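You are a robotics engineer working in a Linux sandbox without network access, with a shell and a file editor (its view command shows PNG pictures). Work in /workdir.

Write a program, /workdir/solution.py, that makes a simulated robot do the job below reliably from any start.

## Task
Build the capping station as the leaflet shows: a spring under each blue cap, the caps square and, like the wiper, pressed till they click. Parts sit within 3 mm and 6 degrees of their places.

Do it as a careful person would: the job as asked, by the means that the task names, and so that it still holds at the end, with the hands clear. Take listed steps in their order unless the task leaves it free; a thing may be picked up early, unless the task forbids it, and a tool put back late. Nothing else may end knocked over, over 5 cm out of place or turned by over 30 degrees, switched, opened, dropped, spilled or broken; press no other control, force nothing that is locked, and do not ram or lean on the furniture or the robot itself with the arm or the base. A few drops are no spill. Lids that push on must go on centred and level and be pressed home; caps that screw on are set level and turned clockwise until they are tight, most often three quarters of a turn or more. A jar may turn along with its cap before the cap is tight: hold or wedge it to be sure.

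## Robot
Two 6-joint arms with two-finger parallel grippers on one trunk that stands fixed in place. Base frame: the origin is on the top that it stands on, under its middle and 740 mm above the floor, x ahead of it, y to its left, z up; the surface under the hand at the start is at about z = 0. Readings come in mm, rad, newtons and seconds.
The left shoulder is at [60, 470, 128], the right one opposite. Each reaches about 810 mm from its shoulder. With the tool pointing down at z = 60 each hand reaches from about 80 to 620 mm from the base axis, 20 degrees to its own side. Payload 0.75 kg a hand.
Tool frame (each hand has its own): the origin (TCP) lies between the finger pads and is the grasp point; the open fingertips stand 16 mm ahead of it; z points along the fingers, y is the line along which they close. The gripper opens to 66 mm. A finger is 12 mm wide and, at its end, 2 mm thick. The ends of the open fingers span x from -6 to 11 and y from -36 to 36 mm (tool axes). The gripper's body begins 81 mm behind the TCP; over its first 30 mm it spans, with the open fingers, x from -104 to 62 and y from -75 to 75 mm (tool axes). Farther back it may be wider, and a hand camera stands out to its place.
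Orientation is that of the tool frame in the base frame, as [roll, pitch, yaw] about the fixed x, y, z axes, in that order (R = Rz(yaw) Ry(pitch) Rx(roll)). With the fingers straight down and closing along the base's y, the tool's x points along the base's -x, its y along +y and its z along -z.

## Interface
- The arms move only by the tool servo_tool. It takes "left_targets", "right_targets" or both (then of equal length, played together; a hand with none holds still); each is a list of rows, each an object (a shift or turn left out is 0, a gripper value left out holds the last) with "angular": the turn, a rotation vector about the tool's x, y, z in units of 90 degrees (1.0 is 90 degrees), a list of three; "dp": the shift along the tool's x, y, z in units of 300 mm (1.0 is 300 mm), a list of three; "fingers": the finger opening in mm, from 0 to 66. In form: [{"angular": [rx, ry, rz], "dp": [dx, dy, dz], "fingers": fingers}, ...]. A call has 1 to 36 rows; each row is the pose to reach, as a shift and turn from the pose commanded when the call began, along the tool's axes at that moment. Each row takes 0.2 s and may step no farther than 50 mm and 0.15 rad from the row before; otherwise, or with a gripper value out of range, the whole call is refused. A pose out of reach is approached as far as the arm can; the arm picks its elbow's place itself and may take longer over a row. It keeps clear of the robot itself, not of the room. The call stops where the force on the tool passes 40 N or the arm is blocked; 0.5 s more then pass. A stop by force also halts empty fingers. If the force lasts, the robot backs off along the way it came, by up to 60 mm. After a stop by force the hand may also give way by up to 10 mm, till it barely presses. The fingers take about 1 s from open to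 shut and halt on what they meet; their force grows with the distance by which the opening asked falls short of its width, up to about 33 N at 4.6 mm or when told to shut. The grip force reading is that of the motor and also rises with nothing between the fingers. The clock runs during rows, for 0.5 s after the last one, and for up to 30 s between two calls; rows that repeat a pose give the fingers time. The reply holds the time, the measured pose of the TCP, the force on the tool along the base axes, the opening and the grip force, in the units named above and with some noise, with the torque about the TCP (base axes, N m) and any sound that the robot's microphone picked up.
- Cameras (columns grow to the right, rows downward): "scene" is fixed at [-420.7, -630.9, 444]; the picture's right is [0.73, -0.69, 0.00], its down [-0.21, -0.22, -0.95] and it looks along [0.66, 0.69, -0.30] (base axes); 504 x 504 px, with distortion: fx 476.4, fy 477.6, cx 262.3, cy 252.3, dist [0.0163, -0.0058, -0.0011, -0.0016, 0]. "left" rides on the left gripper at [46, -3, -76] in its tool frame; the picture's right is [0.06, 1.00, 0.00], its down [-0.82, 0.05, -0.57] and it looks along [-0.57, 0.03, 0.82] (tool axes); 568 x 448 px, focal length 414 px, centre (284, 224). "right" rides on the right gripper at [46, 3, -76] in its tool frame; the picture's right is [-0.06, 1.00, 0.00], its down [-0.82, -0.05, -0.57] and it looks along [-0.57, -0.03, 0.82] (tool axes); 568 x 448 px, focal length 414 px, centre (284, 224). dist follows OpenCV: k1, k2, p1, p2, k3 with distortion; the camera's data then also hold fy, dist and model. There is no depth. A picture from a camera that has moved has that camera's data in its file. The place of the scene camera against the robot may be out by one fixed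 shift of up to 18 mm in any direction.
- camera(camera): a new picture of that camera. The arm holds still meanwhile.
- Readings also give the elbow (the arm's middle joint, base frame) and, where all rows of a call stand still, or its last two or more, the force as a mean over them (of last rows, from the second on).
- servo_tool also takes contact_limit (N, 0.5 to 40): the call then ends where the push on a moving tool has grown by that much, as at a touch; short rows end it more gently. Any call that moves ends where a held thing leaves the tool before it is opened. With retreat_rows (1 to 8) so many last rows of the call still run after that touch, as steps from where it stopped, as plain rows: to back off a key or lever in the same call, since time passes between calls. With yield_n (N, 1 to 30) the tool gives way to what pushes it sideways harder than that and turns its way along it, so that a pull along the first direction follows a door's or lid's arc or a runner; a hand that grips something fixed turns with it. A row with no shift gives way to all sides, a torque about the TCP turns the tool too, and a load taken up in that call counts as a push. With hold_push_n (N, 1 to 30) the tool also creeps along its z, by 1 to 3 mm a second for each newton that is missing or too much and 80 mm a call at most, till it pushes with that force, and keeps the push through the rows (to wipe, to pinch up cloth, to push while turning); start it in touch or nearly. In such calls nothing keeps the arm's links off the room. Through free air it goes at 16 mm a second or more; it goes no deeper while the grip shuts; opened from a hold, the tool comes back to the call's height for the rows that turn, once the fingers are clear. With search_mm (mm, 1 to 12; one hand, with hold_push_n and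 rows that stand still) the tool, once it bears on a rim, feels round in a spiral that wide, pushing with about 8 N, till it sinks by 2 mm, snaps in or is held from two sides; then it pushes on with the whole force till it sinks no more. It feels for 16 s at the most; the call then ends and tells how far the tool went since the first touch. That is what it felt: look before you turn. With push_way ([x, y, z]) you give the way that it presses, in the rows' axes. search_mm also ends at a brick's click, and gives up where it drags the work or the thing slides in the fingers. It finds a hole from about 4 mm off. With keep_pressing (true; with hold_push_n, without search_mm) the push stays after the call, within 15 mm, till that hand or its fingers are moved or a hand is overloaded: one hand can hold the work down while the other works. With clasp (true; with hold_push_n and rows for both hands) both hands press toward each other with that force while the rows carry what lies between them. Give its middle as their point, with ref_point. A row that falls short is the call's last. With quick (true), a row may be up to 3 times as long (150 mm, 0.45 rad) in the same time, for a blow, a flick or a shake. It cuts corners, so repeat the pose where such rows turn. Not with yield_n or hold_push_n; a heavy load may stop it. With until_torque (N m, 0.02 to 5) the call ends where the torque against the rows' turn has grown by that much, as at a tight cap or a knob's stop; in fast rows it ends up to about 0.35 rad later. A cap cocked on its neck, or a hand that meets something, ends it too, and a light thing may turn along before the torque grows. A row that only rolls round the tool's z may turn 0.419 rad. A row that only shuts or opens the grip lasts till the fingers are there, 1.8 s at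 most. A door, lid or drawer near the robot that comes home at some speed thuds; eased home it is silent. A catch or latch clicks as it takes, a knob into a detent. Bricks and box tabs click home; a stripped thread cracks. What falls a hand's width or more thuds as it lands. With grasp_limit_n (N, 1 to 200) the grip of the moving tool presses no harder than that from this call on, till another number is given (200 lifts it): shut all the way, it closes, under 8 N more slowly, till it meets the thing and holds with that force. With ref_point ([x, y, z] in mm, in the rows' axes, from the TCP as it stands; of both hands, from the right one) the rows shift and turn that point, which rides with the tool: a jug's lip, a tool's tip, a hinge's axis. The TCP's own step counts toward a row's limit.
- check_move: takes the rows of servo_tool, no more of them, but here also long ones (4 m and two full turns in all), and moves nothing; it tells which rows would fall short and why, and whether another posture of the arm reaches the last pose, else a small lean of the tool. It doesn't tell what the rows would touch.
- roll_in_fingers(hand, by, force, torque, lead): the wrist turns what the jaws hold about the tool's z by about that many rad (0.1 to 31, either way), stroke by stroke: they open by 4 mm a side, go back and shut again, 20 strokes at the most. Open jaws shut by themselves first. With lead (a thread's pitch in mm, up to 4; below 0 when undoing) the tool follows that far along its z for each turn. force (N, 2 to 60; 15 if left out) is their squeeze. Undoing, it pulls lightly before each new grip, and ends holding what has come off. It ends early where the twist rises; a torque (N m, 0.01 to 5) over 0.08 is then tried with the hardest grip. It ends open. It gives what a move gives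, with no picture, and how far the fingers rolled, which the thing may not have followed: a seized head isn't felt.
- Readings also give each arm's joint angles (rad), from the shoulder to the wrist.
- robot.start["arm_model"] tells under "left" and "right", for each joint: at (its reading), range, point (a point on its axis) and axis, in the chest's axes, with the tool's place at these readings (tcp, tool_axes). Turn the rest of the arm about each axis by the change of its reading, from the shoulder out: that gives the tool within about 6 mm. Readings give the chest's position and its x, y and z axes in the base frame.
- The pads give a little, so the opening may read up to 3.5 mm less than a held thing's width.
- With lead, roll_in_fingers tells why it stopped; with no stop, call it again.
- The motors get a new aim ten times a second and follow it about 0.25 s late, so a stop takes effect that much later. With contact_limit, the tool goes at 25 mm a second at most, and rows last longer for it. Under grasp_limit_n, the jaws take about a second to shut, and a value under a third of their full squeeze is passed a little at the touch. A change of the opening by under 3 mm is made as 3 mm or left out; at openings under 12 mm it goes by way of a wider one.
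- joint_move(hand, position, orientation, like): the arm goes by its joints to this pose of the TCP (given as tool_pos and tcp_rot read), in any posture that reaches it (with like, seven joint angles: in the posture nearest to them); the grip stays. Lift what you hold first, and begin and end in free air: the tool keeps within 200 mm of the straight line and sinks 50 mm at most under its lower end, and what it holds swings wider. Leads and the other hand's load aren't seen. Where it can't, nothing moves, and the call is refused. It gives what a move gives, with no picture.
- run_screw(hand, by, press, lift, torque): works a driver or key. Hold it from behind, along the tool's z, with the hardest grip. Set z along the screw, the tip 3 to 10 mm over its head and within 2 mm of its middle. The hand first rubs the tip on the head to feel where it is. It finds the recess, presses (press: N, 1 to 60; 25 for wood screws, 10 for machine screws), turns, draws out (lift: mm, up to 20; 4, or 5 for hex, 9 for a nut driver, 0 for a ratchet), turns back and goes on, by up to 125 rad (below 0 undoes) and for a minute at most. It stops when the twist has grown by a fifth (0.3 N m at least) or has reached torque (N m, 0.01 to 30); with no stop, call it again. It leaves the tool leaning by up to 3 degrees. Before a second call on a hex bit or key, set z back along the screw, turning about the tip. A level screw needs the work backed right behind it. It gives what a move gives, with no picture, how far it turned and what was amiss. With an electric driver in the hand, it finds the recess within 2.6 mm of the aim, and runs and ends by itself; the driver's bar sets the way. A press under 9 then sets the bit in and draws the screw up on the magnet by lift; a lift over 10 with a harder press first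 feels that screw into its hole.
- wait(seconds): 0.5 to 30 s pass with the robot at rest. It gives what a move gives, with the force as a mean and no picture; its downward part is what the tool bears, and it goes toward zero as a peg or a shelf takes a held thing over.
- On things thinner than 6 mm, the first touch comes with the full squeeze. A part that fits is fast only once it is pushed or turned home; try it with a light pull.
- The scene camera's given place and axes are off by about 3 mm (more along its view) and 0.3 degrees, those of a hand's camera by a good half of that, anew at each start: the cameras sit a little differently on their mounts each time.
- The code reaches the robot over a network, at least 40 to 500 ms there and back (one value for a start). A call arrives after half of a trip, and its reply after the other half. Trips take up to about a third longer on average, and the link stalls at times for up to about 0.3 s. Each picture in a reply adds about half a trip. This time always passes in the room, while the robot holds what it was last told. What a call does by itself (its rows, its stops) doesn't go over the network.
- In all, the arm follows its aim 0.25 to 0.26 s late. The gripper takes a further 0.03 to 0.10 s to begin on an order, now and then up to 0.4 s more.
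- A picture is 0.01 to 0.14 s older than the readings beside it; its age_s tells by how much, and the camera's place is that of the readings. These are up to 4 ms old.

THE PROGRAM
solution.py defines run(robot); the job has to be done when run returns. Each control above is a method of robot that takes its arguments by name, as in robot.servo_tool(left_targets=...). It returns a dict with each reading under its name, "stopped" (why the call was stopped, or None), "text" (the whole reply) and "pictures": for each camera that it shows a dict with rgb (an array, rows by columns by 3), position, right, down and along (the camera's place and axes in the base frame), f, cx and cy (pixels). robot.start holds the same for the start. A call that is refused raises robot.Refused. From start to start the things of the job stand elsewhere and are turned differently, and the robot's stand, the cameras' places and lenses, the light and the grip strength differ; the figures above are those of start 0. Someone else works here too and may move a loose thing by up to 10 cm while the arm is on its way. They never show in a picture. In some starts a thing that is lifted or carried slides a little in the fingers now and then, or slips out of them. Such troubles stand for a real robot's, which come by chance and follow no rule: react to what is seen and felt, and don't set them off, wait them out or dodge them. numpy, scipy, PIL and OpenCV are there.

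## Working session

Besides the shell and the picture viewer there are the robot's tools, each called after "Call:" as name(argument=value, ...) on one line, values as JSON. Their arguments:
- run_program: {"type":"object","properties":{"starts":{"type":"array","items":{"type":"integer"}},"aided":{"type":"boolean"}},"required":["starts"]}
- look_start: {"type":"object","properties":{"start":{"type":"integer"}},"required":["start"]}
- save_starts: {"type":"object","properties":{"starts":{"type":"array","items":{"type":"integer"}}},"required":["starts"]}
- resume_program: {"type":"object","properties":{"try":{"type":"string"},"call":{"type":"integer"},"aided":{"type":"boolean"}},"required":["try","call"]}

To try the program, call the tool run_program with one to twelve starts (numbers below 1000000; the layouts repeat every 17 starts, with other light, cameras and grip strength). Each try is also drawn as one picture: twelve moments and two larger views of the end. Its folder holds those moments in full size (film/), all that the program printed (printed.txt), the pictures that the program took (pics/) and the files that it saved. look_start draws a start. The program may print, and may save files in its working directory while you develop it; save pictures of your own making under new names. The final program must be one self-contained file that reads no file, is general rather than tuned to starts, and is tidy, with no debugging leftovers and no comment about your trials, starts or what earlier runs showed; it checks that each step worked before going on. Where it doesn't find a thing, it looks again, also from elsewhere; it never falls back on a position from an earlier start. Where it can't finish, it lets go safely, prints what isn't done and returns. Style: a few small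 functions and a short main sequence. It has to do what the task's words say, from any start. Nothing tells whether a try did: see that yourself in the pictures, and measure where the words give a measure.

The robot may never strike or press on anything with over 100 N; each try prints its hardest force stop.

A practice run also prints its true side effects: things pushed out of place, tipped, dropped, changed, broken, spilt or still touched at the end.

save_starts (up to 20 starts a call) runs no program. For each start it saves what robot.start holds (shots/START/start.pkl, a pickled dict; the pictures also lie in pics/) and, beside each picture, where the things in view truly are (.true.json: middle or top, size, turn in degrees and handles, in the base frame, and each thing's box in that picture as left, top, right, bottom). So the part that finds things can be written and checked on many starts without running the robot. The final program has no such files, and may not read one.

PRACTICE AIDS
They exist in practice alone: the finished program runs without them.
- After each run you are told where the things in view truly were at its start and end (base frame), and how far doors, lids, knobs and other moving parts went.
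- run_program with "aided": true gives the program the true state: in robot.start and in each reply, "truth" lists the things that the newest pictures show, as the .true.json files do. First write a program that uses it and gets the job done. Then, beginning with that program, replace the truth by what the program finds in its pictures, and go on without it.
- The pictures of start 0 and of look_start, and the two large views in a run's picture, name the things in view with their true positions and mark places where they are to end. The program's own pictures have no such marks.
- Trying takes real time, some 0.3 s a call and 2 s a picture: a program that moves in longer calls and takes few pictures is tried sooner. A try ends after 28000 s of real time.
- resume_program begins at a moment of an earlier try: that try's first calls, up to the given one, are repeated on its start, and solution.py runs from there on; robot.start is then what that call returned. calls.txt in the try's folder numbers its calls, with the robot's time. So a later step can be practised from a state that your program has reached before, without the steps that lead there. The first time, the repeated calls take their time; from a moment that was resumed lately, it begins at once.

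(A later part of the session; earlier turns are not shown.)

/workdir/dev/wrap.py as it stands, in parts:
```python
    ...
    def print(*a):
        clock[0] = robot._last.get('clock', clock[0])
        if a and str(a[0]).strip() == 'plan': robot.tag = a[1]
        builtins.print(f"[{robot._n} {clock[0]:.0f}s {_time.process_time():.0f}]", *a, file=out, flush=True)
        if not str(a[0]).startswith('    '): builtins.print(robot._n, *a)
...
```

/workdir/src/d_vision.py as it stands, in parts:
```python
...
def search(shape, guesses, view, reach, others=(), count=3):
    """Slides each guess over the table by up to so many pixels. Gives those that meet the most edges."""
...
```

```bash
cd /workdir; cat src/j_handling.py
```

```text
# ---------------------------------------------------------------- taking parts and putting them down

PINCH = np.array([3.3, 0, 12.0])  # where the fingers bear on a part, in the tool frame
FINGERTIP = np.array([(8.5, 0, 17.3), (-2, 0, 17.3), (11, 0, 5), (-6, 0, 5)])
RELEASE = 7                       # by how much the fingers open to let go
CARRY = 45                        # the height at which a load clears all loose parts
LEANS = 33, -45                   # tilts of a grasp from which the hand can stand up what lies on its side
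# Ways to fit the fingers into a tight place: aside, higher, and less widely opened.
NUDGES = list(itertools.product((0, 3, -3), (0, 2.5), (18, 11, 6)))
AXES = dict(x=0, y=1, z=2)
Grasp = collections.namedtuple("Grasp", "cost arm part grip width opening")
Rest = collections.namedtuple("Rest", "cost tool")


def pinching(point, heading, tilt):
    """The tool pose that pinches this point, leaning about the line along which the fingers close."""
    return pose(point, (0, 0, heading)) @ about_y(tilt) @ DOWN @ pose(-PINCH)


def above(tool, height):
    """The tool pose, raised if need be till the fingertips are at this height."""
    return shift(z=max(0, height - apply(tool, FINGERTIP)[:, 2].min())) @ tool


def at_pinch(move):
    """The twist about the pinch that makes a move in the tool frame."""
    return twist(pose(-PINCH) @ move @ pose(PINCH))


def slid(grip, move):
    """A grip changed by a twist about the pinch."""
    return pose(PINCH) @ untwist(move) @ pose(-PINCH) @ grip


def strain(arm, *tools):
    """How awkward the poses are for the arm: infinite where one is out of reach."""
    joints = np.array([arm.solve(tool) for tool in tools])
    if not reachable(joints):
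        return np.inf
    room = np.minimum(joints - JOINT_LOW, JOINT_HIGH - joints).min(0)
    return 10 * np.maximum(0.25 - room, 0).sum() + 2 * max(1.1 - joints[0, 2], 0) + 0.1 * abs(joints[0, 5])


def cheapest(options, count=1):
    return sorted((option for option in options if option.cost < np.inf), key=lambda option: option.cost)[:count]


class Hands(Cell):
    """Picks, carries and sets down."""

    def __init__(self, robot):
        super().__init__(robot)
        self.strays = []  # spots beside parts that have been inspected once
        self.taken = []   # tool poses of the grasps tried so far, so that one that fails is not chosen for ever

    def gap(self, arm, tools, openings, part):
        """The least clearance of the hand at these poses."""
        least = np.inf
        for tool, opening in itertools.product(tools, openings):
            if least > 0:
                least = min(least, self.room.clearance(arm, arm.solve(tool), opening, but=part))
        return least

    def grasps(self, arm, part, tilts):
        """The ways in which the hand can take the part as it lies."""
        kind, tried = part.kind, []
        middle, floor = apply(part.pose, (0, 0, kind.height)), apply(part.pose, part.shape.corners)[:, 2].min()
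        for turn, (axis, width), sign, tilt in itertools.product(kind.turns, kind.widths.items(), (1, -1), tilts):
            dx, dy, dz = sign * (part.pose @ turn)[:3, AXES[axis]]
            lowest = above(pinching(middle, np.arctan2(-dx, dy), deg(tilt)), floor + 1.5)
            if abs(dz) > 0.14 or any(abs(lowest - other).max() < 0.02 for other in tried):
                continue
            tried.append(lowest)
            repeats = sum((abs(twist(inv(lowest) @ other)) < (5, 5, 5, 0.2, 0.2, 0.3)).all() for other in self.taken)
            cost = strain(arm, lowest, lowest @ shift(z=-45), shift(z=CARRY) @ lowest) + abs(tilt) / 15 + 1.5 * repeats
            for aside, higher, spare in NUDGES if cost < np.inf else ():
                tool = shift(z=higher) @ lowest @ shift(aside)
                gap = self.gap(arm, [tool @ shift(z=-back) for back in (0, 15, 45)], [width + spare], part)
                if gap < -12:
                    break
                if gap > 0.8 and width + spare <= 66:
                    cost += abs(aside) + higher + (18 - spare) / 4 + 2 / gap
                    yield Grasp(cost, arm, part, inv(tool) @ part.pose, width, width + spare)
                    break

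    def placing(self, grasp, tool):
        """What it costs to come down to this pose, let go and leave upward."""
        way = [shift(z=up) @ tool for up in (1.5, 12, CARRY)]
        cost = strain(grasp.arm, *way)
        if cost < np.inf:
            gap = self.gap(grasp.arm, way, [grasp.width, grasp.width + RELEASE], grasp.part)
            cost += 3 / gap if gap > 0.5 else np.inf
        return Rest(cost, tool)

    def see(self, arm, part):
        """Looks at a part that should lie under the hand, notes its pose, and makes sure of its surroundings."""
        view, up = arm.look(), abs(part.pose[2, :3])
        found, match = locate(part.shape, [part.pose], [view], 25, np.r_[3 - 2.3 * up, 0.005 + 0.1 * up],
                              self.room.near(part.middle, 100, but=part))
        print("    see", part.kind.name, round(match, 2), twist(inv(part.pose) @ found) * (1, 1, 1, 57, 57, 57))
        if match > 0.4:
            part.pose = found
        strays = [hint for hint in hints(view, self.room, COLOURS) if part.distance(hint.spot)[0] < 30 + hint.size / 2
                  and all(norm(hint.spot - spot) > 12 for spot in self.strays)]
        if match <= 0.4 or strays:
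            print("    strays", strays)
            self.forget(part)
            for hint in strays:
                self.strays.append(hint.spot)
                self.inspect(hint)
            raise Trouble(f"the {part.kind.name} or something beside it has moved")

    def pick(self, grasp):
        arm, part = grasp.arm, grasp.part
        back = shift(z=apply(grasp.grip, part.shape.corners)[:, 2].min() - FINGERTIP[0, 2] - 6)
        tool = part.pose @ inv(grasp.grip)
        self.taken.append(tool)
        self.move(arm, arm.solve(tool @ shift(z=-20) @ back), grasp.opening)
        for attempt in range(3):
            self.see(arm, part)
            tool = part.pose @ inv(grasp.grip)
            if attempt and norm((tool @ back - arm.now)[:3, 3]) < 2.2:
                break
            arm.settle(tool @ back, tool, PINCH, 1.0)
        arm.glide(tool, 1.8, contact_limit=15)
        if (short := apply(arm.now - tool, PINCH)[2]) > 1.5:
            arm.glide(shift(z=-min(short, 4)) @ tool, 1)
        arm.relax()
        arm.held, part.grip = grasp, grasp.grip
        arm.fingers(0, part.kind.squeeze)
        miss = at_pinch(inv(arm.now) @ tool)
        part.grip = slid(grasp.grip, miss * (1, 0, 1, 0, 1, part.kind.round))
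        print("    at grasp", miss * (1, 1, 1, 57, 57, 57), "opening", arm.opening)
        if not -7 < arm.opening - grasp.width < 2:
            self.let_go(arm)
            self.forget(part)
            raise Trouble(f"the fingers missed the {part.kind.name}")
        arm.rise(CARRY)

    def regard(self, view):
        """Notes how the held part sits in the fingers. Tells whether that is about as it was."""
        part, others = view.arm.held.part, [self.room.plate]
        part.pose = view.tool @ part.grip
        if part.kind.colour is STEEL:  # from so near, one coil passes for the next
            return True

        def unmoved(place):
            change = at_pinch(inv(view.tool) @ place @ inv(part.grip))
            return norm(change[:3]) < 2.5 and norm(change[3:]) < 0.07

        shape, spread = part.squeezed(view.opening), np.r_[0.8 + 0.4 * abs(part.grip[2, :3]), 0.02 + 0.03 * abs(part.grip[1, :3])]
        slides = [view.tool @ slid(part.grip, (0, 0, drop, 0, swing, 0))
                  for drop in range(-8, 9, 2) for swing in np.arange(-0.5, 0.51, 0.05)]
        fits = [fit(shape, guess, [view], spread, (5, 3), others)
                for guess in [part.pose] + search(shape, slides, view, 32, others, 6)]
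        found, match = max(fits, key=lambda f: f[1] + 0.08 * unmoved(f[0]))
        print("    in hand", round(match, 2), at_pinch(inv(view.tool) @ found @ inv(part.grip)) * (1, 1, 1, 57, 57, 57), round(fits[0][1], 2), view.opening)
        steady, part.pose, part.grip = unmoved(found), found, inv(view.tool) @ found
        return steady

    def hover(self, arm, options, height):
        """Takes the held part over the cheapest of the places that suit its grip. Gives the view there, and the place."""
        for _ in range(3):
            rests = cheapest(options(arm.held, arm.held.part.grip))
            if not rests:
                break
            self.move(arm, arm.solve(shift(z=height) @ rests[0].tool))
            view = arm.look()
            if self.regard(view):
                return view, rests[0].tool
        raise Trouble(f"the {arm.held.part.kind.name} cannot be put down as it is held")

    def let_go(self, arm):
        grasp = arm.held
        arm.relax()
        grasp.part.pose, arm.held = arm.now @ grasp.part.grip, None
        arm.fingers(min(max(grasp.width, arm.opening) + RELEASE, 66))
        arm.rise(42)

    def free_spots(self, part):
        """Places on the table with room for the part and the fingers, those best for both arms first."""
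        spots = np.array([(x, y, 5.0) for x in range(60, 460, 15) for y in range(-330, 331, 15)])
        spare = np.min([thing.distance(spots) for thing in self.room.things(but=part)], axis=0) - norm(part.shape.size) / 2
        far = np.max([norm(spots - arm.shoulder, axis=1) for arm in self.arms], axis=0)
        costs = np.maximum(far - 520, 0) / 25 + np.maximum(45 - spare, 0) / 8
        chosen = []
        for k in np.argsort(costs):
            if spare[k] > 12 and len(chosen) < 8 and all(norm(spots[k] - spot) > 40 for _, spot in chosen):
                chosen.append((costs[k], spots[k]))
        return chosen

    def rests(self, grasp, grip, spots):
        """The ways to put the part down on a free spot, first those in which it is nearest to upright."""
        found, shape = [], grasp.part.shape
        for axis, sign in itertools.product(range(3), (1, -1)):
            ux, uy, uz = sign * grip[:3, axis]
            tilt, toppled = np.arctan2(ux, -uz), 1 if axis < 2 else 0 if grasp.part.kind.upright(sign) else 2
            if abs(uy) > 0.5 or abs(tilt) > deg(65):
                continue
            for (cost, spot), heading, ease in itertools.product(spots, np.arange(12) * np.pi / 6, (0, 8, 16)):
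                tool = pinching(spot, heading, tilt - np.sign(tilt) * deg(ease))
                tool = pose((spot - apply(tool @ grip, shape.middle)) * (1, 1, 0)) @ tool
                tool = above(shift(z=-apply(tool @ grip, shape.corners)[:, 2].min()) @ tool, 0.5)
                drop = apply(tool @ grip, shape.corners)[:, 2].min()
                found.append(Rest(cost + 30 * toppled + ease / 6 + drop + strain(grasp.arm, tool), tool))
        for cost, tool in cheapest(found, None):
            cost += self.placing(grasp, tool).cost
            if cost < np.inf:
                yield Rest(cost, tool)

    def can_stand_up(self, part, place):
        """Whether the part, laid down so, is upright or leaves the hand room to stand it up."""
        part.pose = rested(part.shape, place)
        return part.kind.upright(part.pose[2, 2]) or any(
            part.kind.upright(-grasp.grip[2, 2]) for arm in self.arms for grasp in self.grasps(arm, part, LEANS))

    def put_down(self, arm, tool):
        """Lowers the held part to this pose, or till it touches, and lets go."""
        with contextlib.suppress(Trouble):
            arm.glide(shift(z=-1) @ tool, 2, contact_limit=8)
        self.let_go(arm)

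    def set_aside(self, arm):
        """Puts the held part down where it is easier to take, and has it looked at afresh."""
        part = arm.held.part

        def options(grasp, grip):
            return [Rest(cost + 10 * (not self.can_stand_up(part, tool @ grip)), tool)
                    for cost, tool in itertools.islice(self.rests(grasp, grip, self.free_spots(part)), 24)]

        self.put_down(arm, self.hover(arm, options, CARRY)[1])
        self.forget(part)

    def plan_relay(self, parts):
        """The best grasp by which to take one of the parts to a better place."""
        plans = []
        for part in parts:
            spots = self.free_spots(part)
            for arm, tilt in itertools.product(self.arms, (0, -15, 15, -30, *LEANS)):
                plans += [grasp._replace(cost=grasp.cost + rest.cost)
                          for grasp in cheapest(self.grasps(arm, part, [tilt]), 2)
                          for rest in itertools.islice(self.rests(grasp, grasp.grip, spots), 4)]
        return next(iter(cheapest(plans)), None)

    def recover(self, arm):
        """Frees the hand after a mishap."""
        part = arm.held and arm.held.part
        arm.relax()
        if part:
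            arm.fingers(0, part.kind.squeeze)
            if arm.opening < 4:
                part.pose, arm.held = arm.now @ part.grip, None
                self.forget(part)
        if arm.now[2, 3] < 110:
            arm.rise(35)
        if arm.held:
            self.set_aside(arm)

    def withdraw(self, arm):
        """Lets go of anything that the hand holds, and raises the arm clear."""
        with contextlib.suppress(Trouble):
            self.recover(arm)
        with contextlib.suppress(Trouble):
            if arm.held:
                self.put_down(arm, shift(z=-apply(arm.now, arm.held.part.outline())[:, 2].min()) @ arm.now)
            self.move(arm, READY, 66)
```

```bash
cd /workdir; cat src/k_build.py; cat dev/wrap.py; cat dev/log.py; cat dev/sub.py; cat tmp/t58.py
```

```text
# ---------------------------------------------------------------- building the station

class Builder(Hands):
    """Fits the parts to the station."""

    def __init__(self, robot):
        super().__init__(robot)
        self.to_do = list(STEPS)

    def needed(self, kind):
        return sum(step[0] is kind for step in self.to_do)

    def get_ready(self):
        views = self.survey()
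        for kind in KINDS:
            self.look_for(kind, self.needed(kind) or 1, views)
        return True

    def find_missing(self):
        for kind in KINDS:
            if not self.look_for(kind, self.needed(kind), self.views_round(self.lost_at)):
                raise Stuck(f"a {kind.name} was not found")

    def seatings(self, grasp, grip, seat):
        """The ways in which the part, held so, can go on its seat."""
        return [self.placing(grasp, self.room.plate.pose @ seat @ turn @ inv(grip)) for turn in grasp.part.kind.turns]

    def plan_seating(self, parts, seat):
        """The best grasp that takes one of the parts straight to the seat."""
        for tilts in ((0,), (-15, 15)):
            for plan in cheapest(grasp._replace(cost=grasp.cost + rest.cost)
                                 for part in parts if part.pose[2, 2] > 0.9 for arm in self.arms
                                 for grasp in cheapest(self.grasps(arm, part, tilts), 4)
                                 for rest in self.seatings(grasp, grasp.grip, seat)):
                return plan
        return None

    def seat_in(self, view, part, seat):
        """The pose that the held part is to take, as this view shows the station."""
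        station = self.room.plate
        found, match = fit(station.shape, station.pose, [view], (0.6, 0.6, 0.5, 0.002, 0.002, 0.003), (5, 3), [part])
        print("    station", round(match, 2), twist(inv(station.pose) @ found) * (1, 1, 1, 57, 57, 57))
        goal = (found if match > 0.4 else station.pose) @ seat
        turn = yaw_of(inv(goal) @ part.pose)
        return goal @ about_z(turn if part.kind.round else np.pi * round(turn / np.pi))

    def lower(self, arm, tool, depth):
        """Lowers the held part onto its seat, stirring where it catches. Gives how far the tool stays above its pose."""
        point = arm.held.part.grip[:3, 3]

        def height():
            return apply(arm.now - tool, point)[2]

        arm.settle(shift(z=depth + 2.5) @ tool, tool, point, 0.55)
        for target in (*np.arange(depth - 3.5, 0, -4.5), -3):
            arm.glide(shift(z=target) @ tool, 1.2)
            print("    down", round(target, 1), apply(inv(tool @ arm.held.part.grip) @ arm.now, point), arm.push, arm.clicked)
            for radius in (2.5, 4.5):
                if height() > max(target + 2.5, 2.2) and not arm.clicked:
                    arm.stir(radius)
                    print("    stir", radius, apply(inv(tool @ arm.held.part.grip) @ arm.now, point), arm.push, arm.clicked)
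            if arm.clicked or height() > target + 3 and arm.push > 3.5:
                break
        return height()

    def press_home(self, arm):
        """Presses the held part straight down, harder and harder, till it clicks; if it won't, with a new grip."""
        grasp = arm.held
        for force in (13, 18, 24, 30) * 2:
            if arm.clicked:
                return
            with contextlib.suppress(Trouble):
                arm.press(grasp.part.grip[:3, 3], force)
            print("    press", force, arm.now[:3, 3], arm.push, arm.clicked)
            if force == 30 and not arm.clicked:
                arm.relax()
                arm.fingers(grasp.width + 3)
                arm.fingers(0)
        print(f"The {grasp.part.kind.name} was pressed down, but no click was heard.")

    def insert(self, arm, seat):
        """Takes the held part to its seat, puts it in and lets go. Gives its intended pose."""
        part, kind = arm.held.part, arm.held.part.kind
        for _ in range(4):
            view, _ = self.hover(arm, functools.partial(self.seatings, seat=seat), kind.depth + 18)
            goal, height, arm.clicked = self.seat_in(view, part, seat), np.inf, False
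            with contextlib.suppress(Trouble):
                height = self.lower(arm, goal @ inv(part.grip), kind.depth)
            if arm.opening < 4:
                raise Trouble(f"the {kind.name} slipped out")
            if arm.clicked or height < 2.5 + kind.clicks and self.regard(arm.look()):
                if kind.clicks:
                    self.press_home(arm)
                self.let_go(arm)
                return goal
            arm.rise(kind.depth + 18)
        raise Trouble(f"the {kind.name} would not go on its seat")

    def seated(self, arm, part):
        """Looks, from several sides if need be, whether the part sits at its pose."""
        arm.fingers(66)
        for view in itertools.chain([arm.look()], self.close_views(part.middle, part.shape.size.max())):
            found, match = fit(part.shape, part.pose, [view], (0.9, 0.9, 2, 0.04, 0.04, 0.1), (10, 6, 3), [self.room.plate])
            off = twist(inv(part.pose) @ found)
            print("    check", round(match, 2), off * (1, 1, 1, 57, 57, 57))
            if match > 0.55 and (abs(off) < (2, 2, 2.8, 0.08, 0.08, 1 if part.kind.round else 0.08)).all():
                return True
        return False

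    def in_the_way(self):
        """The loose parts that stand on the bare plate."""
        return [part for part in self.room.parts if len(self.to_do) == len(STEPS) and part.kind is not GEAR
                and apply(part.pose, part.shape.corners)[:, 2].min() > 3]

    def advance(self):
        """Takes the next part to its seat, or else a part to a better place. Tells whether one is now built in."""
        self.find_missing()
        kind, seat = self.to_do[0]
        parts = [part for part in self.room.parts if part.kind is kind]
        direct = None if self.in_the_way() else self.plan_seating(parts, seat)
        grasp = direct or self.plan_relay(self.in_the_way()) or self.plan_relay(parts)
        if not grasp:
            raise Stuck(f"there is no way to take the {kind.name}")
        arm, part = grasp.arm, grasp.part
        print("    plan", part.kind.name, bool(direct), arm.hand, part.pose[:3, 3], grasp.width, grasp.opening, round(grasp.cost, 1), round(np.degrees(np.arccos(-(part.pose @ inv(grasp.grip))[2, 2].clip(-1, 1)))))
        self.pick(grasp)
        if not direct:
            self.set_aside(arm)
            return False
        part.pose = self.insert(arm, seat)
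        if not (self.seated(arm, part) or kind.clicks):
            self.forget(part)
            raise Trouble(f"the {kind.name} does not sit in its place")
        self.room.parts.remove(part)
        self.room.plate = joined(self.room.plate, part)
        self.to_do.pop(0)
        return True

    def persist(self, step):
        """Repeats a step till it tells of success, and frees the hands after each mishap."""
        mishap = None
        for _ in range(14):
            try:
                for arm in self.arms if mishap else ():
                    self.recover(arm)
                mishap = None
                if step():
                    return
            except Trouble as trouble:
                print("Trying again:", trouble)
                mishap = trouble
        raise Stuck(mishap or "too many tries")


def run(robot):
    builder = Builder(robot)
    try:
        builder.persist(builder.get_ready)
        while builder.to_do:
            builder.persist(builder.advance)
        print("The capping station is built.")
    except Stuck as reason:
        print(f"Not finished: {reason}. Still to be fitted:", ", ".join(kind.name for kind, _ in builder.to_do))
    for arm in builder.arms:
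        builder.withdraw(arm)


import builtins, time as _time
_run = run
def run(robot):
    """development: log every call, and stamp printed lines with call number, robot time and processor time"""
    global print
    np.set_printoptions(precision=2, suppress=True, linewidth=220)
    robot = Logged(robot); robot._last = robot.start; robot.tag = 'survey'; clock = [0]; out = open('debug.txt', 'w')
    def print(*a):
        clock[0] = robot._last.get('clock', clock[0])
        if a and str(a[0]).strip() == 'plan': robot.tag = a[1]
        builtins.print(f"[{robot._n} {clock[0]:.0f}s {_time.process_time():.0f}]", *a, file=out, flush=True)
        if not str(a[0]).startswith('    '): builtins.print(robot._n, *a)
    _run(robot)
    import resource; print('    peak MB', resource.getrusage(resource.RUSAGE_SELF).ru_maxrss // 1024)


_look = Arm.look
_cell = Cell.__init__
def _cell_init(self, robot):
    _cell(self, robot); Arm.cell = self
Cell.__init__ = _cell_init
def _noting_look(arm):
    """development: note the program's beliefs beside each picture"""
    import sys
    room, held = arm.cell.room, arm.held
    arm.robot.note(by=sys._getframe(1).f_code.co_name, hand=arm.hand, arm={k: getattr(arm, k) for k in ('base', 'offsets', 'mount', 'given_mount', 'tint')},
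                   plate=room.plate and room.plate.pose, held=held and (held.part.kind.name, held.part.grip, held.grip, held.width),
                   parts=[(p.kind.name, p.pose) for p in room.parts], done=len(STEPS) - len(arm.cell.to_do))
    return _look(arm)
Arm.look = _noting_look
import pickle, time
class Logged:
    """Development wrapper: records each call and reply."""
    def __init__(s, robot, name='log.pkl'):
        s._r=robot; s.Refused=robot.Refused; s.start=robot.start; s._f=open(name,'wb'); s._n=0; s.tag=None
        s._put('start',{},robot.start)
    def _put(s,name,kw,rep):
        rep=dict(rep); rep['pictures']={c:{k:v for k,v in p.items() if k!='rgb'} for c,p in rep.get('pictures',{}).items()}
        pickle.dump(dict(n=s._n,name=name,kw=kw,rep=rep,tag=s.tag),s._f); s._f.flush(); s._n+=1
    def note(s,**kw):
        pickle.dump(dict(n=s._n,name='note',kw=kw,rep={'pictures':{}},tag=s.tag),s._f); s._f.flush()
    def __getattr__(s,name):
        fn=getattr(s._r,name)
        def call(**kw):
            rep=fn(**kw); s._last=rep; s._put(name,kw,rep); return rep
        return call
def sub(f,a,b):
    f='/workdir/src/'+f if '/' not in f else f
    s=open(f).read(); assert s.count(a)==1,(f,s.count(a),a); open(f,'w').write(s.replace(a,b))
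# pictures between two calls with the program's beliefs drawn in
import sys; sys.path.insert(0,'dev'); from dv import *
run=sys.argv[1]; ns=[tuple(map(int,s.split('-'))) for s in sys.argv[2].split(',')]; name=sys.argv[3]
V=noted(run,lambda e:any(r[0]<=e['n']<=r[-1] for r in ns)); ims=[]; kinds={k.name:k for k in KINDS}
for v in V:
    h=v.note['held']; items=[(kinds[h[0]].shape,v.tool@h[1])] if h and v.note['hand']==v.arm.hand else []
    items+=[(p.shape,p.pose) for p in v.room.parts if p.kind.name==name and not(h and h[0]==name)]
    print(v.n,v.note['by'],v.arm.hand,round(v.opening,1),[(t['centre'],t['yaw'],t['tilt'],t['foot_top_z']) for t in (v.truth or []) if name in t['name']][:4])
    ims.append(draw(v,items,1,text=str(v.n),gamma=.8) if items else np.ascontiguousarray(v.rgb[::-1,::-1]))
sheet(ims,3)
```

```bash
cd /workdir; export OMP_NUM_THREADS=1 OPENBLAS_NUM_THREADS=1; cat dev/dv.py; grep -n -E "^\[(9[5-9]|10[0-9]|11[0-9]) " runs/024_start127/debug.txt | cut -c1-200 | head -70; python tmp/t58.py 024_start127 "100-112" cap
```

```text
"""dev helpers: load src as one module, rebuild views from logs, draw."""
import sys,glob,types,numpy as np,cv2,pickle
sys.path.insert(0,'/workdir/dev'); import rd
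from PIL import Image
np.set_printoptions(precision=2,suppress=True,linewidth=200)
S=types.ModuleType('S'); sys.modules['S']=S
for f in sorted(glob.glob('/workdir/src/*.py')): exec(compile(open(f).read(),f,'exec'),S.__dict__)
globals().update({k:v for k,v in S.__dict__.items() if not k.startswith('__')})
def views(run,want=None,arms=None):
    L=rd.load(run); st=L[0]['rep']; arms=arms or {h:S.Kinematics(st,h) for h in('left','right')}; out=[]; last=st
    for e in L[1:]:
        if 'clock' in e['rep']: last=e['rep']
        for cam,p in e['rep']['pictures'].items():
            if cam=='scene' or 'file' not in p or (want and not want(e)): continue
            a=arms[cam]; a.joints=a.backward(S.reading(last,cam)); a.opening=last[cam+'_opening']
            v=S.View(a,rd.rgb(p)); v.tag=e['tag']; v.truth=e['rep'].get('truth'); v.file=p['file']; v.n=e['n']; out.append(v)
    return arms,out
def draw(view,items,s=3,crop=None,others=(),flip=True,gamma=.7,text=None):
    im=cv2.resize((255*(view.rgb/255.)**gamma).astype(np.uint8),None,fx=s,fy=s,interpolation=cv2.INTER_CUBIC); c=None
    for k,(shape,place) in enumerate(items):
        P,uv,nrm=S.visible_edges(view,shape,place,others if k==0 else [])
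        if c is None: c=view.pixels(S.apply(place,shape.corners.mean(0))[None])[0]
        for p,n in zip(uv,nrm):
            t=n[::-1]*(1,-1)*.8; a=((p+.5-t)*s-.5)*16; b=((p+.5+t)*s-.5)*16
            cv2.line(im,tuple(a.astype(int)),tuple(b.astype(int)),[(0,255,0),(255,0,255),(0,255,255),(255,255,0)][k%4],1,cv2.LINE_AA,4)
    if crop:
        c=(c*s).astype(int); x0=int(np.clip(c[0]-crop//2,0,im.shape[1]-crop)); y0=int(np.clip(c[1]-crop//2,0,im.shape[0]-crop)); im=im[y0:y0+crop,x0:x0+crop]
    im=np.ascontiguousarray(im[::-1,::-1] if flip else im)
    if text: cv2.putText(im,text,(3,14),0,.45,(255,255,0),1,cv2.LINE_AA)
    return im
def sheet(ims,cols,out='/workdir/tmp/a.png'):
    ims=list(ims)
    while len(ims)%cols: ims.append(0*ims[0])
    Image.fromarray(np.vstack([np.hstack(ims[i:i+cols]) for i in range(0,len(ims),cols)])).save(out)
def true_pose(t): 
    return S.pose([*t['centre'][:2],t['foot_top_z'][0]],(0,0,np.radians(t.get('yaw',t.get('turn',t.get('yaw_deg',0))))))
def calibrated(run,want=None,redo=False):
    """views of a run with the arms calibrated offline (cached)"""
    import os
    arms,V=views(run); f=f'/workdir/tmp/cal_{run}.pkl'
    if redo or not os.path.exists(f):
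        c=S.Cell.__new__(S.Cell); c.arms=list(arms.values()); c.room=S.Room(c.arms); c.calibration=S.Calibration(c.arms)
        for a in c.arms:
            c.sweep=lambda arm,e=0:[v for v in V if v.tag=='survey' and v.arm is arm]; a.opening=c.sweep(a,0)[0].opening; c.first_look(a)
        c.sight_plate([v for v in V if v.tag=='plate'])
        pickle.dump(dict(plate=c.calibration.plate,sight=[(a.hand,q,m) for a,q,m in c.calibration.sightings],**{h:{k:getattr(a,k) for k in('base','offsets','mount','given_mount','tint')} for h,a in arms.items()}),open(f,'wb'))
    K=pickle.load(open(f,'rb'))
    for h,a in arms.items(): a.__dict__.update(K[h])
    return arms,[v for v in V if not want or want(v)],K
RUNS=['010_start17']+[f'011_start{s}' for s in(18,20,24,27,29,31)]
def truth_of(v):
    """the truth entry that a close-up was aimed at (None if it was moved)"""
    for t in v.truth:
        if t['name']==v.tag[0] and list(t['centre'])==list(v.tag[1]): return t
KN={'lift gear':S.GEAR,'waste ink pad':S.PAD,'spittoon funnel':S.FUNNEL,'nozzle wiper':S.WIPER,'cap sled':S.SLED,'cap spring':S.SPRING,'nozzle cap':S.CAP}
SH={**{k:v.shape for k,v in KN.items()},'peg strip':S.STRIP.shape}
KA={**KN,'peg strip':S.STRIP}
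def scatter(x,y,c=None,title='',size=(270,200),xr=None,yr=None):
    w,h=size; im=np.full((h,w,3),255,np.uint8); x=np.asarray(x,float); y=np.asarray(y,float); xr=xr or (x.min(),x.max()+1e-9); yr=yr or (y.min(),y.max()+1e-9)
    X=lambda v:int(25+(v-xr[0])/(xr[1]-xr[0])*(w-32)); Y=lambda v:int(h-16-(v-yr[0])/(yr[1]-yr[0])*(h-34))
    for v in np.linspace(*yr,5): cv2.line(im,(25,Y(v)),(w,Y(v)),(215,)*3); cv2.putText(im,f'{v:.3g}',(0,Y(v)+3),0,.3,(0,0,0))
    for v in np.linspace(*xr,5): cv2.line(im,(X(v),14),(X(v),h-14),(215,)*3); cv2.putText(im,f'{v:.3g}',(X(v)-14,h-3),0,.3,(0,0,0))
    for i in range(len(x)):
        col=(0,0,0) if c is None else c[i] if np.ndim(c[i]) else (int(128+127*c[i]),int(200*(1-abs(c[i]))),int(128-127*c[i])); cv2.circle(im,(X(x[i]),Y(y[i])),2,tuple(map(int,col)),-1)
    cv2.putText(im,title,(30,11),0,.4,(0,0,0)); return im
ALL=RUNS+['016_start2']+[f'019_start{s}' for s in(38,39,40,42,43,45,47,49,50)]
def truths(V,tags=('survey',)):
    T={}
    for v in V:
        if v.tag in tags:
            for t in v.truth: T[t['name'],tuple(t['centre'])]=t
    return list(T.values())
def gauge(run,K):
    """from the true base frame to the calibrated one (plates stand on a 25 mm grid)"""
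    return K['plate']@S.inv(S.shift(*np.round(K['plate'][:2,3]/25)*25))
def room_of(arms,V,K):
    r=S.Room(list(arms.values())); r.plate=S.Thing(S.PLATE,K['plate']); sv=[v for v in V if v.tag=='survey']
    r.enclose(S.find_sides(sv),S.find_leaflet(sv,K['plate'])); return r
def tpose(G,t):
    P=S.pose([*t['centre'][:2],t['foot_top_z'][0]],(0,0,np.radians(t['yaw']+90)))
    if t['tilt']>45: P=S.pose(t['centre'],(0,0,np.radians(t['yaw']+90)))@S.about_y(np.pi/2)@S.pose(-SH[t['name']].middle)
    return G@P
def noted(run,want=None):
    """views of a run (>= 021) with the program's own beliefs: v.note, v.room"""
    import copy
    L=rd.load(run); st=L[0]['rep']; base={h:S.Kinematics(st,h) for h in('left','right')}; out=[]; last=st; note=None
    kinds={k.name:k for k in S.KINDS}
    for e in L[1:]:
        if e['name']=='note': note=e['kw']; continue
        if 'clock' in e['rep']: last=e['rep']
        for cam,p in e['rep']['pictures'].items():
            if e['name']!='camera' or 'file' not in p or (want and not want(dict(e,by=note['by'],note=note))): continue
            a=copy.copy(base[cam]); a.__dict__.update(note['arm']); a.joints=a.backward(S.reading(last,cam)); a.opening=last[cam+'_opening']
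            v=S.View(a,rd.rgb(p)); v.tag=e['tag']; v.truth=e['rep'].get('truth'); v.file=p['file']; v.n=e['n']; v.note=note
            r=v.room=S.Room(list(base.values())); r.sides=(-620,600); r.parts=[S.Part(kinds[k],m) for k,m in note['parts']]
            if note['plate'] is not None:
                r.plate=S.Thing(S.PLATE,note['plate'])
                for kind,seat in S.STEPS[:note['done']]: r.plate=S.joined(r.plate,S.Part(kind,note['plate']@seat))
            out.append(v)
    return out
def believed(run,n=10**9):
    """a Builder (that cannot move) with the program's beliefs at its last picture before call n"""
    L=rd.load(run); st=L[0]['rep']; c=S.Builder.__new__(S.Builder); c.arms=[S.Kinematics(st,h) for h in('left','right')]; kinds={k.name:k for k in S.KINDS}
    for e in L:
        if e['name']=='note' and e['n']<=n:
            note=e['kw']; [a for a in c.arms if a.hand==note['hand']][0].__dict__.update(note['arm'])
    V=noted(run,lambda e:e['by']=='sweep' and e['n']<40)
    for v in V: v.arm.__dict__.update({k:getattr([a for a in c.arms if a.hand==v.arm.hand][0],k) for k in('base','offsets','mount','tint')})
    r=c.room=S.Room(c.arms); r.plate=S.Thing(S.PLATE,note['plate']); r.enclose(S.find_sides(V),S.find_leaflet(V,note['plate']))
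    for kind,seat in S.STEPS[:note['done']]: r.plate=S.joined(r.plate,S.Part(kind,note['plate']@seat))
    r.parts=[S.Part(kinds[k],m) for k,m in note['parts']]; c.taken=[]; c.strays=[]; c.to_do=list(S.STEPS[note['done']:])
    for a in c.arms: a.joints=S.READY; a.held=None; a.opening=66
    return c
39:[99 0s 45]     is it cap 0 [0. 0. 1.] 0.84 2.73
40:[99 0s 46]     is it cap 0 [1. 0. 0.] 0.48 0.87
41:[99 0s 46]     is it cap 0 [0. 1. 0.] 0.61 1.39
42:[99 0s 46]     is it cap 0 [0. 0. 1.] 0.65 1.48
43:[99 0s 46]     inspected cap 0.84 [ 463.87 -136.97    8.35] [0. 0. 1.] 2
44:[103 0s 47]     is it cap 0 [0. 0. 1.] 0.88 2.89
45:[103 0s 48]     is it cap 0 [1. 0. 0.] 0.5 0.93
46:[103 0s 48]     is it cap 0 [0. 1. 0.] 0.57 1.24
47:[103 0s 48]     is it cap 0 [0. 0. 1.] 0.55 1.06
48:[103 0s 48]     inspected cap 0.88 [ 279.55 -177.09    8.35] [-0.  0.  1.] 2
49:[107 0s 49]     is it cap 0 [0. 0. 1.] 0.72 2.06
50:[107 0s 50]     is it cap 0 [1. 0. 0.] 0.56 1.09
51:[107 0s 50]     is it cap 0 [0. 1. 0.] 0.76 2.15
52:[107 0s 50]     is it cap 0 [0. 0. 1.] 0.71 1.55
53:[107 0s 50]     inspected cap 0.76 [  86.8  -334.05    8.8 ] [0. 1. 0.] 2
54:[111 0s 51]     is it cap 0 [0. 0. 1.] 0.94 3.2
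55:[111 0s 52]     is it cap 0 [1. 0. 0.] 0.48 0.83
56:[111 0s 52]     is it cap 0 [0. 1. 0.] 0.72 1.94
57:[111 0s 52]     is it cap 0 [0. 0. 1.] 0.92 2.5
58:[111 0s 52]     inspected cap 0.94 [ 329.55 -450.95    8.35] [-0. -0.  1.] 2
59:[115 0s 54]     nothing at [ 417.69 -136.71   10.  ]
60:[119 0s 55]     is it spring 0 [0. 0. 1.] 0.76 1.74
61:[119 0s 55]     is it spring 0 [1. 0. 0.] 0.52 0.94
62:[119 0s 55]     inspected spring 0.76 [ 318.03 -308.53    7.7 ] [ 0. -0.  1.] 2
100 looks right 66.0 [([423.0, 31.0, 17.0], 51.0, 0, [0.0, 34.0]), ([556.0, -325.0, 8.0], -9.0, 0, [0.0, 15.0]), ([322.0, -306.0, 8.0], -13.0, 0, [0.0, 15.0]), ([422.0, -138.0, 8.0], -102.0, 0, [0.0, 15.0])]
102 looks right 66.0 [([423.0, 31.0, 17.0], 51.0, 0, [0.0, 34.0]), ([556.0, -325.0, 8.0], -9.0, 0, [0.0, 15.0]), ([322.0, -306.0, 8.0], -13.0, 0, [0.0, 15.0]), ([196.0, -387.0, 8.0], -77.0, 0, [0.0, 15.0])]
104 looks right 66.0 [([423.0, 31.0, 17.0], 51.0, 0, [0.0, 34.0]), ([556.0, -325.0, 8.0], -9.0, 0, [0.0, 15.0]), ([322.0, -306.0, 8.0], -13.0, 0, [0.0, 15.0]), ([196.0, -387.0, 8.0], -77.0, 0, [0.0, 15.0])]
106 looks right 66.0 [([423.0, 31.0, 17.0], 51.0, 0, [0.0, 34.0]), ([556.0, -325.0, 8.0], -9.0, 0, [0.0, 15.0]), ([322.0, -306.0, 8.0], -13.0, 0, [0.0, 15.0]), ([196.0, -387.0, 8.0], -77.0, 0, [0.0, 15.0])]
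108 looks right 66.0 [([423.0, 31.0, 17.0], 51.0, 0, [0.0, 34.0]), ([556.0, -325.0, 8.0], -9.0, 0, [0.0, 15.0]), ([322.0, -306.0, 8.0], -13.0, 0, [0.0, 15.0]), ([196.0, -387.0, 8.0], -77.0, 0, [0.0, 15.0])]
110 looks right 66.0 [([423.0, 31.0, 17.0], 51.0, 0, [0.0, 34.0]), ([556.0, -325.0, 8.0], -9.0, 0, [0.0, 15.0]), ([322.0, -306.0, 8.0], -13.0, 0, [0.0, 15.0]), ([196.0, -387.0, 8.0], -77.0, 0, [0.0, 15.0])]
112 looks right 66.0 [([423.0, 31.0, 17.0], 51.0, 0, [0.0, 34.0]), ([556.0, -325.0, 8.0], -9.0, 0, [0.0, 15.0]), ([322.0, -306.0, 8.0], -13.0, 0, [0.0, 15.0]), ([372.0, -89.0, 8.0], -102.0, 0, [0.0, 15.0])]
```

View /workdir/tmp/a.png

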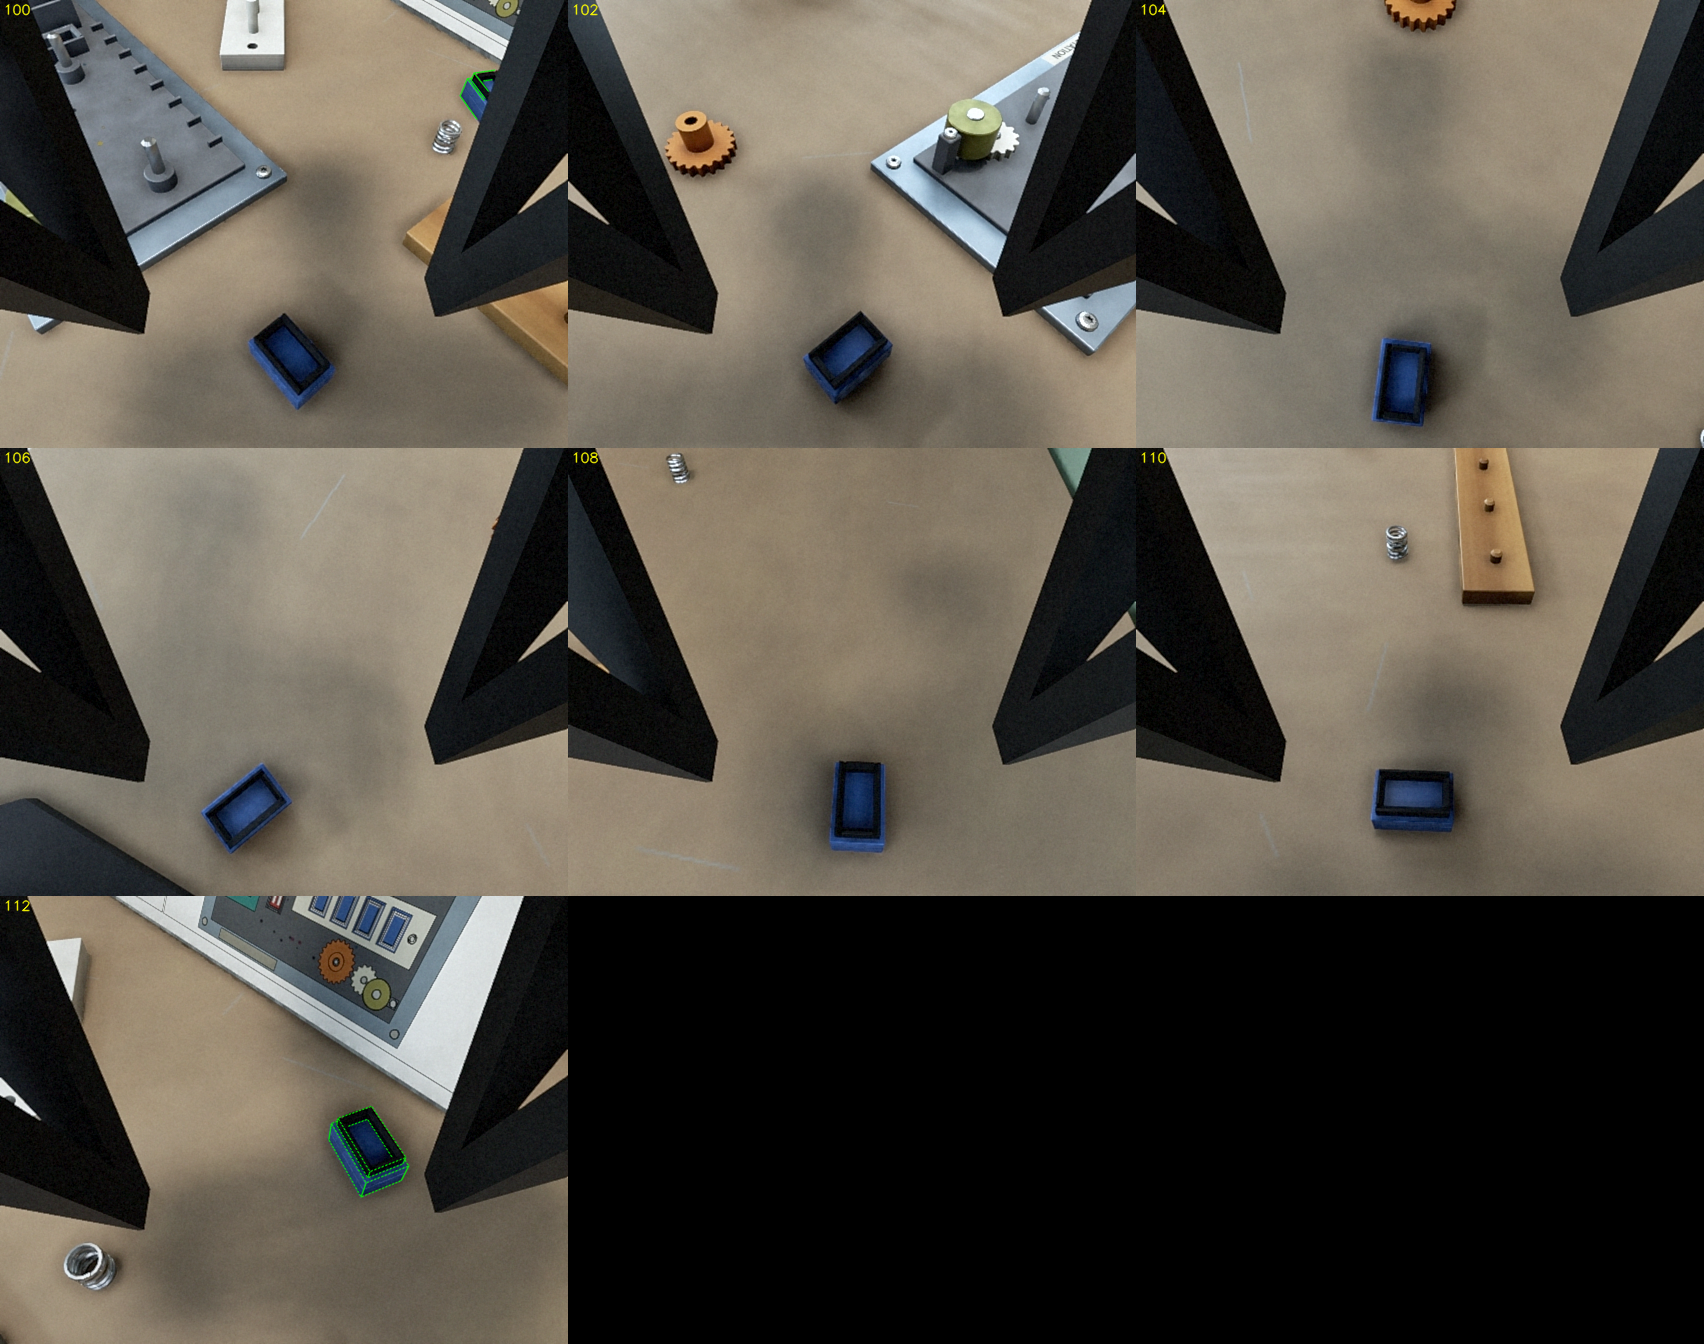

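```bash
cd /workdir; ls runs | tail -30 | tr '\n' ' '; echo; python - <<'E'
import re,glob
for f in sorted(glob.glob('runs/02[0-4]*/debug.txt')):
    part=None
    for l in open(f):
        if ' plan ' in l: part=l.split('plan ')[1].split()[0]
        m=re.search(r'in hand ([\d.]+) \[(.*?)\]',l)
        if m:
            v=[float(x) for x in m.group(2).split()]
            if max(map(abs,v[:3]))>2.5 or max(map(abs,v[3:]))>5: print(f[5:17],part,l.strip()[:120])
E
grep -h "Trying again" runs/02[0-4]*/debug.txt | sed 's/.*Trying/Trying/' | cut -c1-90 | sort | uniq -c
```

```text
019_start45 019_start47 019_start49 019_start50 020_start0 020_start14 021_start103 021_start104 021_start105 021_start106 021_start107 021_start108 021_start109 021_start110 021_start111 021_start112 021_start113 021_start114 022_start0 023_start0 024_start119 024_start120 024_start123 024_start124 024_start125 024_start126 024_start127 024_start129 024_start130 024_start131 
021_start107 cap [620 1855s 182]     in hand 0.96 [-0.48  0.03 -0.24  0.15 11.17 -0.27] 0.56 26.8
021_start107 cap [636 1905s 184]     in hand 0.92 [-0.44 -0.03 -0.2   0.26  7.26  0.01] 0.7 26.8
024_start119 pad [177 523s 64]     in hand 0.92 [  3.54   0.04  -7.34  -0.06 -20.74  -0.15] 0.15 36.0
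024_start124 sled [313 893s 128]     in hand 0.76 [-0.15  0.01 -0.71 -0.28 18.01 -0.13] 0.27 39.1
024_start124 sled [323 914s 131]     in hand 0.67 [-0.71  0.06 -0.41 -0.17 18.54  0.11] 0.28 39.1
024_start124 sled [340 956s 134]     in hand 0.52 [-2.42 -5.43 -2.02 -0.14 22.44 -0.71] 0.32 39.1
024_start124 sled [345 956s 135]     in hand 0.68 [-1.83 -2.23  2.89  1.23 -0.05  0.72] 0.6 39.1
024_start131 cap [431 1123s 93]     in hand 0.81 [-0.27  0.01  3.43  0.31 -0.04  0.23] 0.61 27.0
      1 Trying again: a pose was out of reach
      1 Trying again: stopped in row 8 (right hand): the force on the tool changed by as much as w
      1 Trying again: the cap or something beside it has moved
      1 Trying again: the cap slipped out
      1 Trying again: the cap would not go on its seat
     14 Trying again: the fingers missed the cap
      2 Trying again: the fingers missed the spring
      3 Trying again: the funnel or something beside it has moved
      2 Trying again: the pad cannot be put down as it is held
      1 Trying again: the sled cannot be put down as it is held
      4 Trying again: the sled or something beside it has moved
      3 Trying again: the spring or something beside it has moved
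      1 Trying again: the wiper or something beside it has moved
```

```bash
cd /workdir; grep -n -E "Trying|plan|in hand|at grasp" runs/021_start107/debug.txt | cut -c1-170 | tail -32; echo; grep -n -E "^\[(42[0-9]|43[0-9]|44[0-9]) " runs/024_start131/debug.txt | grep -v settle | cut -c1-170; grep -h "in hand" runs/024*/debug.txt | wc -l
```

```text
223:[323 1029s 151]     plan sled True left [354.07 405.34   0.  ] 40 58 2.1 0
242:[345 1099s 152]     at grasp [ 6.29  1.41  0.46 -0.25  1.53  0.72] opening 38.9
243:[349 1099s 153]     in hand 0.92 [-0.25 -0.08  0.05 -0.3  -0.08  0.94] 0.92 38.9
260:[365 1167s 154]     in hand 0.89 [ 0.    0.05 -0.16  0.05  0.19 -0.41] 0.89 38.9
262:[370 1167s 158]     plan spring True left [285.72   1.18   0.  ] 12 30 2.0 0
281:[392 1238s 159]     at grasp [ 6.49 -1.19  7.9   0.15  0.89  0.14] opening 0.0
282:[395 1244s 159] Trying again: the fingers missed the spring
286:[403 1244s 163]     plan spring True left [284.68   6.96   0.  ] 12 30 2.0 0
305:[425 1322s 164]     at grasp [ 7.6   0.75  6.67 -0.02  1.35  0.1 ] opening 0.0
306:[428 1329s 164] Trying again: the fingers missed the spring
310:[436 1329s 169]     plan spring True left [276.47  19.27   0.  ] 12 30 2.0 0
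328:[457 1404s 171]     at grasp [ 4.13  0.46  5.44  0.1   0.49 -0.13] opening 10.8
350:[485 1485s 173]     plan spring True right [  58.24 -243.27    0.  ] 12 30 2.1 0
355:[494 1520s 174]     at grasp [ 0.79  0.43  2.02 -0.45  0.14  0.14] opening 10.1
369:[514 1562s 176]     plan spring True right [234.07 -88.64   0.  ] 12 30 2.0 0
375:[523 1596s 177]     at grasp [-0.35 -0.46  0.89 -0.04 -0.22  0.03] opening 10.8
388:[542 1630s 178]     plan spring True right [  73.98 -347.43    0.  ] 12 30 3.1 15
393:[550 1658s 178]     at grasp [ 1.45 -0.08  2.49 -0.25  0.74 -0.02] opening 10.6
406:[569 1698s 179]     plan cap True left [280.02  95.73   0.  ] 28 46 1.2 0
425:[592 1772s 180]     at grasp [ 5.67  1.72  4.63 -0.43  0.84  0.37] opening 26.8
426:[595 1772s 181]     in hand 0.88 [ 0.52 -0.01  0.7  -0.51 -0.11  0.24] 0.88 26.8
436:[606 1809s 182]     in hand 0.89 [-0.06 -0.06 -0.29  0.36  2.92 -0.09] 0.89 26.8
449:[620 1855s 182]     in hand 0.96 [-0.48  0.03 -0.24  0.15 11.17 -0.27] 0.56 26.8
450:[622 1855s 183]     in hand 0.89 [-0.16 -0.01  0.41  0.43 -0.08  0.11] 0.89 26.8
463:[636 1905s 184]     in hand 0.92 [-0.44 -0.03 -0.2   0.26  7.26  0.01] 0.7 26.8
464:[638 1905s 185]     in hand 0.91 [-0.02  0.16  0.14 -0.12  0.03 -0.06] 0.91 26.8
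477:[650 1958s 185] Trying again: the cap would not go on its seat
478:[654 1958s 185]     in hand 0.96 [ 0.1  -0.04 -0.45 -0.29  1.47 -0.05] 0.95 26.8
484:[666 1958s 187]     plan cap True left [285.27  -2.59   0.  ] 18 36 1.7 0
503:[690 2071s 189]     at grasp [  1.1  -10.77  10.63   1.85   0.14   0.16] opening 13.6
504:[694 2071s 189]     in hand 0.93 [ 0.24  0.01  0.4   1.44  0.67 -0.26] 0.89 13.6
512:[701 2107s 189] Trying again: the cap slipped out

269:[422 1069s 91]     see cap 0.86 [ 0.45 -0.04  0.02  0.01  0.01  0.17]
271:[424 1114s 91]     see cap 0.87 [ 0.94 -0.19  0.54  0.08 -0.06 -0.21]
272:[428 1123s 92]     at grasp [-0.59 -1.34 -0.18  0.5   0.03 -0.21] opening 27.6
273:[431 1123s 93]     in hand 0.81 [-0.27  0.01  3.43  0.31 -0.04  0.23] 0.61 27.0
274:[433 1123s 93]     in hand 0.83 [-0.14  0.01  0.33  0.23  0.33  0.16] 0.79 27.0
275:[433 1123s 93]     station 0.73 [ 0.18 -0.16  0.55  0.11 -0.28 -0.09]
280:[438 1154s 94]     down 3.5 [0.27 0.36 3.72] 1.7 False
281:[439 1157s 94]     down -3 [-0.2  -0.22 -0.01] 8.5 True
282:[444 1157s 94]     check 0.92 [ 0.07  0.01  0.06  0.12  0.09 -0.31]
283:[444 1157s 94]     plan cap True right [366.02 -90.96   0.  ] 28 46 1.7 0
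284:[447 1157s 94]     see cap 0.92 [ 0.27  0.22  0.35  0.05  0.02 -0.  ]
286:[449 1180s 94]     see cap 0.86 [-0.25 -0.16 -0.08  0.04  0.   -0.  ]
168
```

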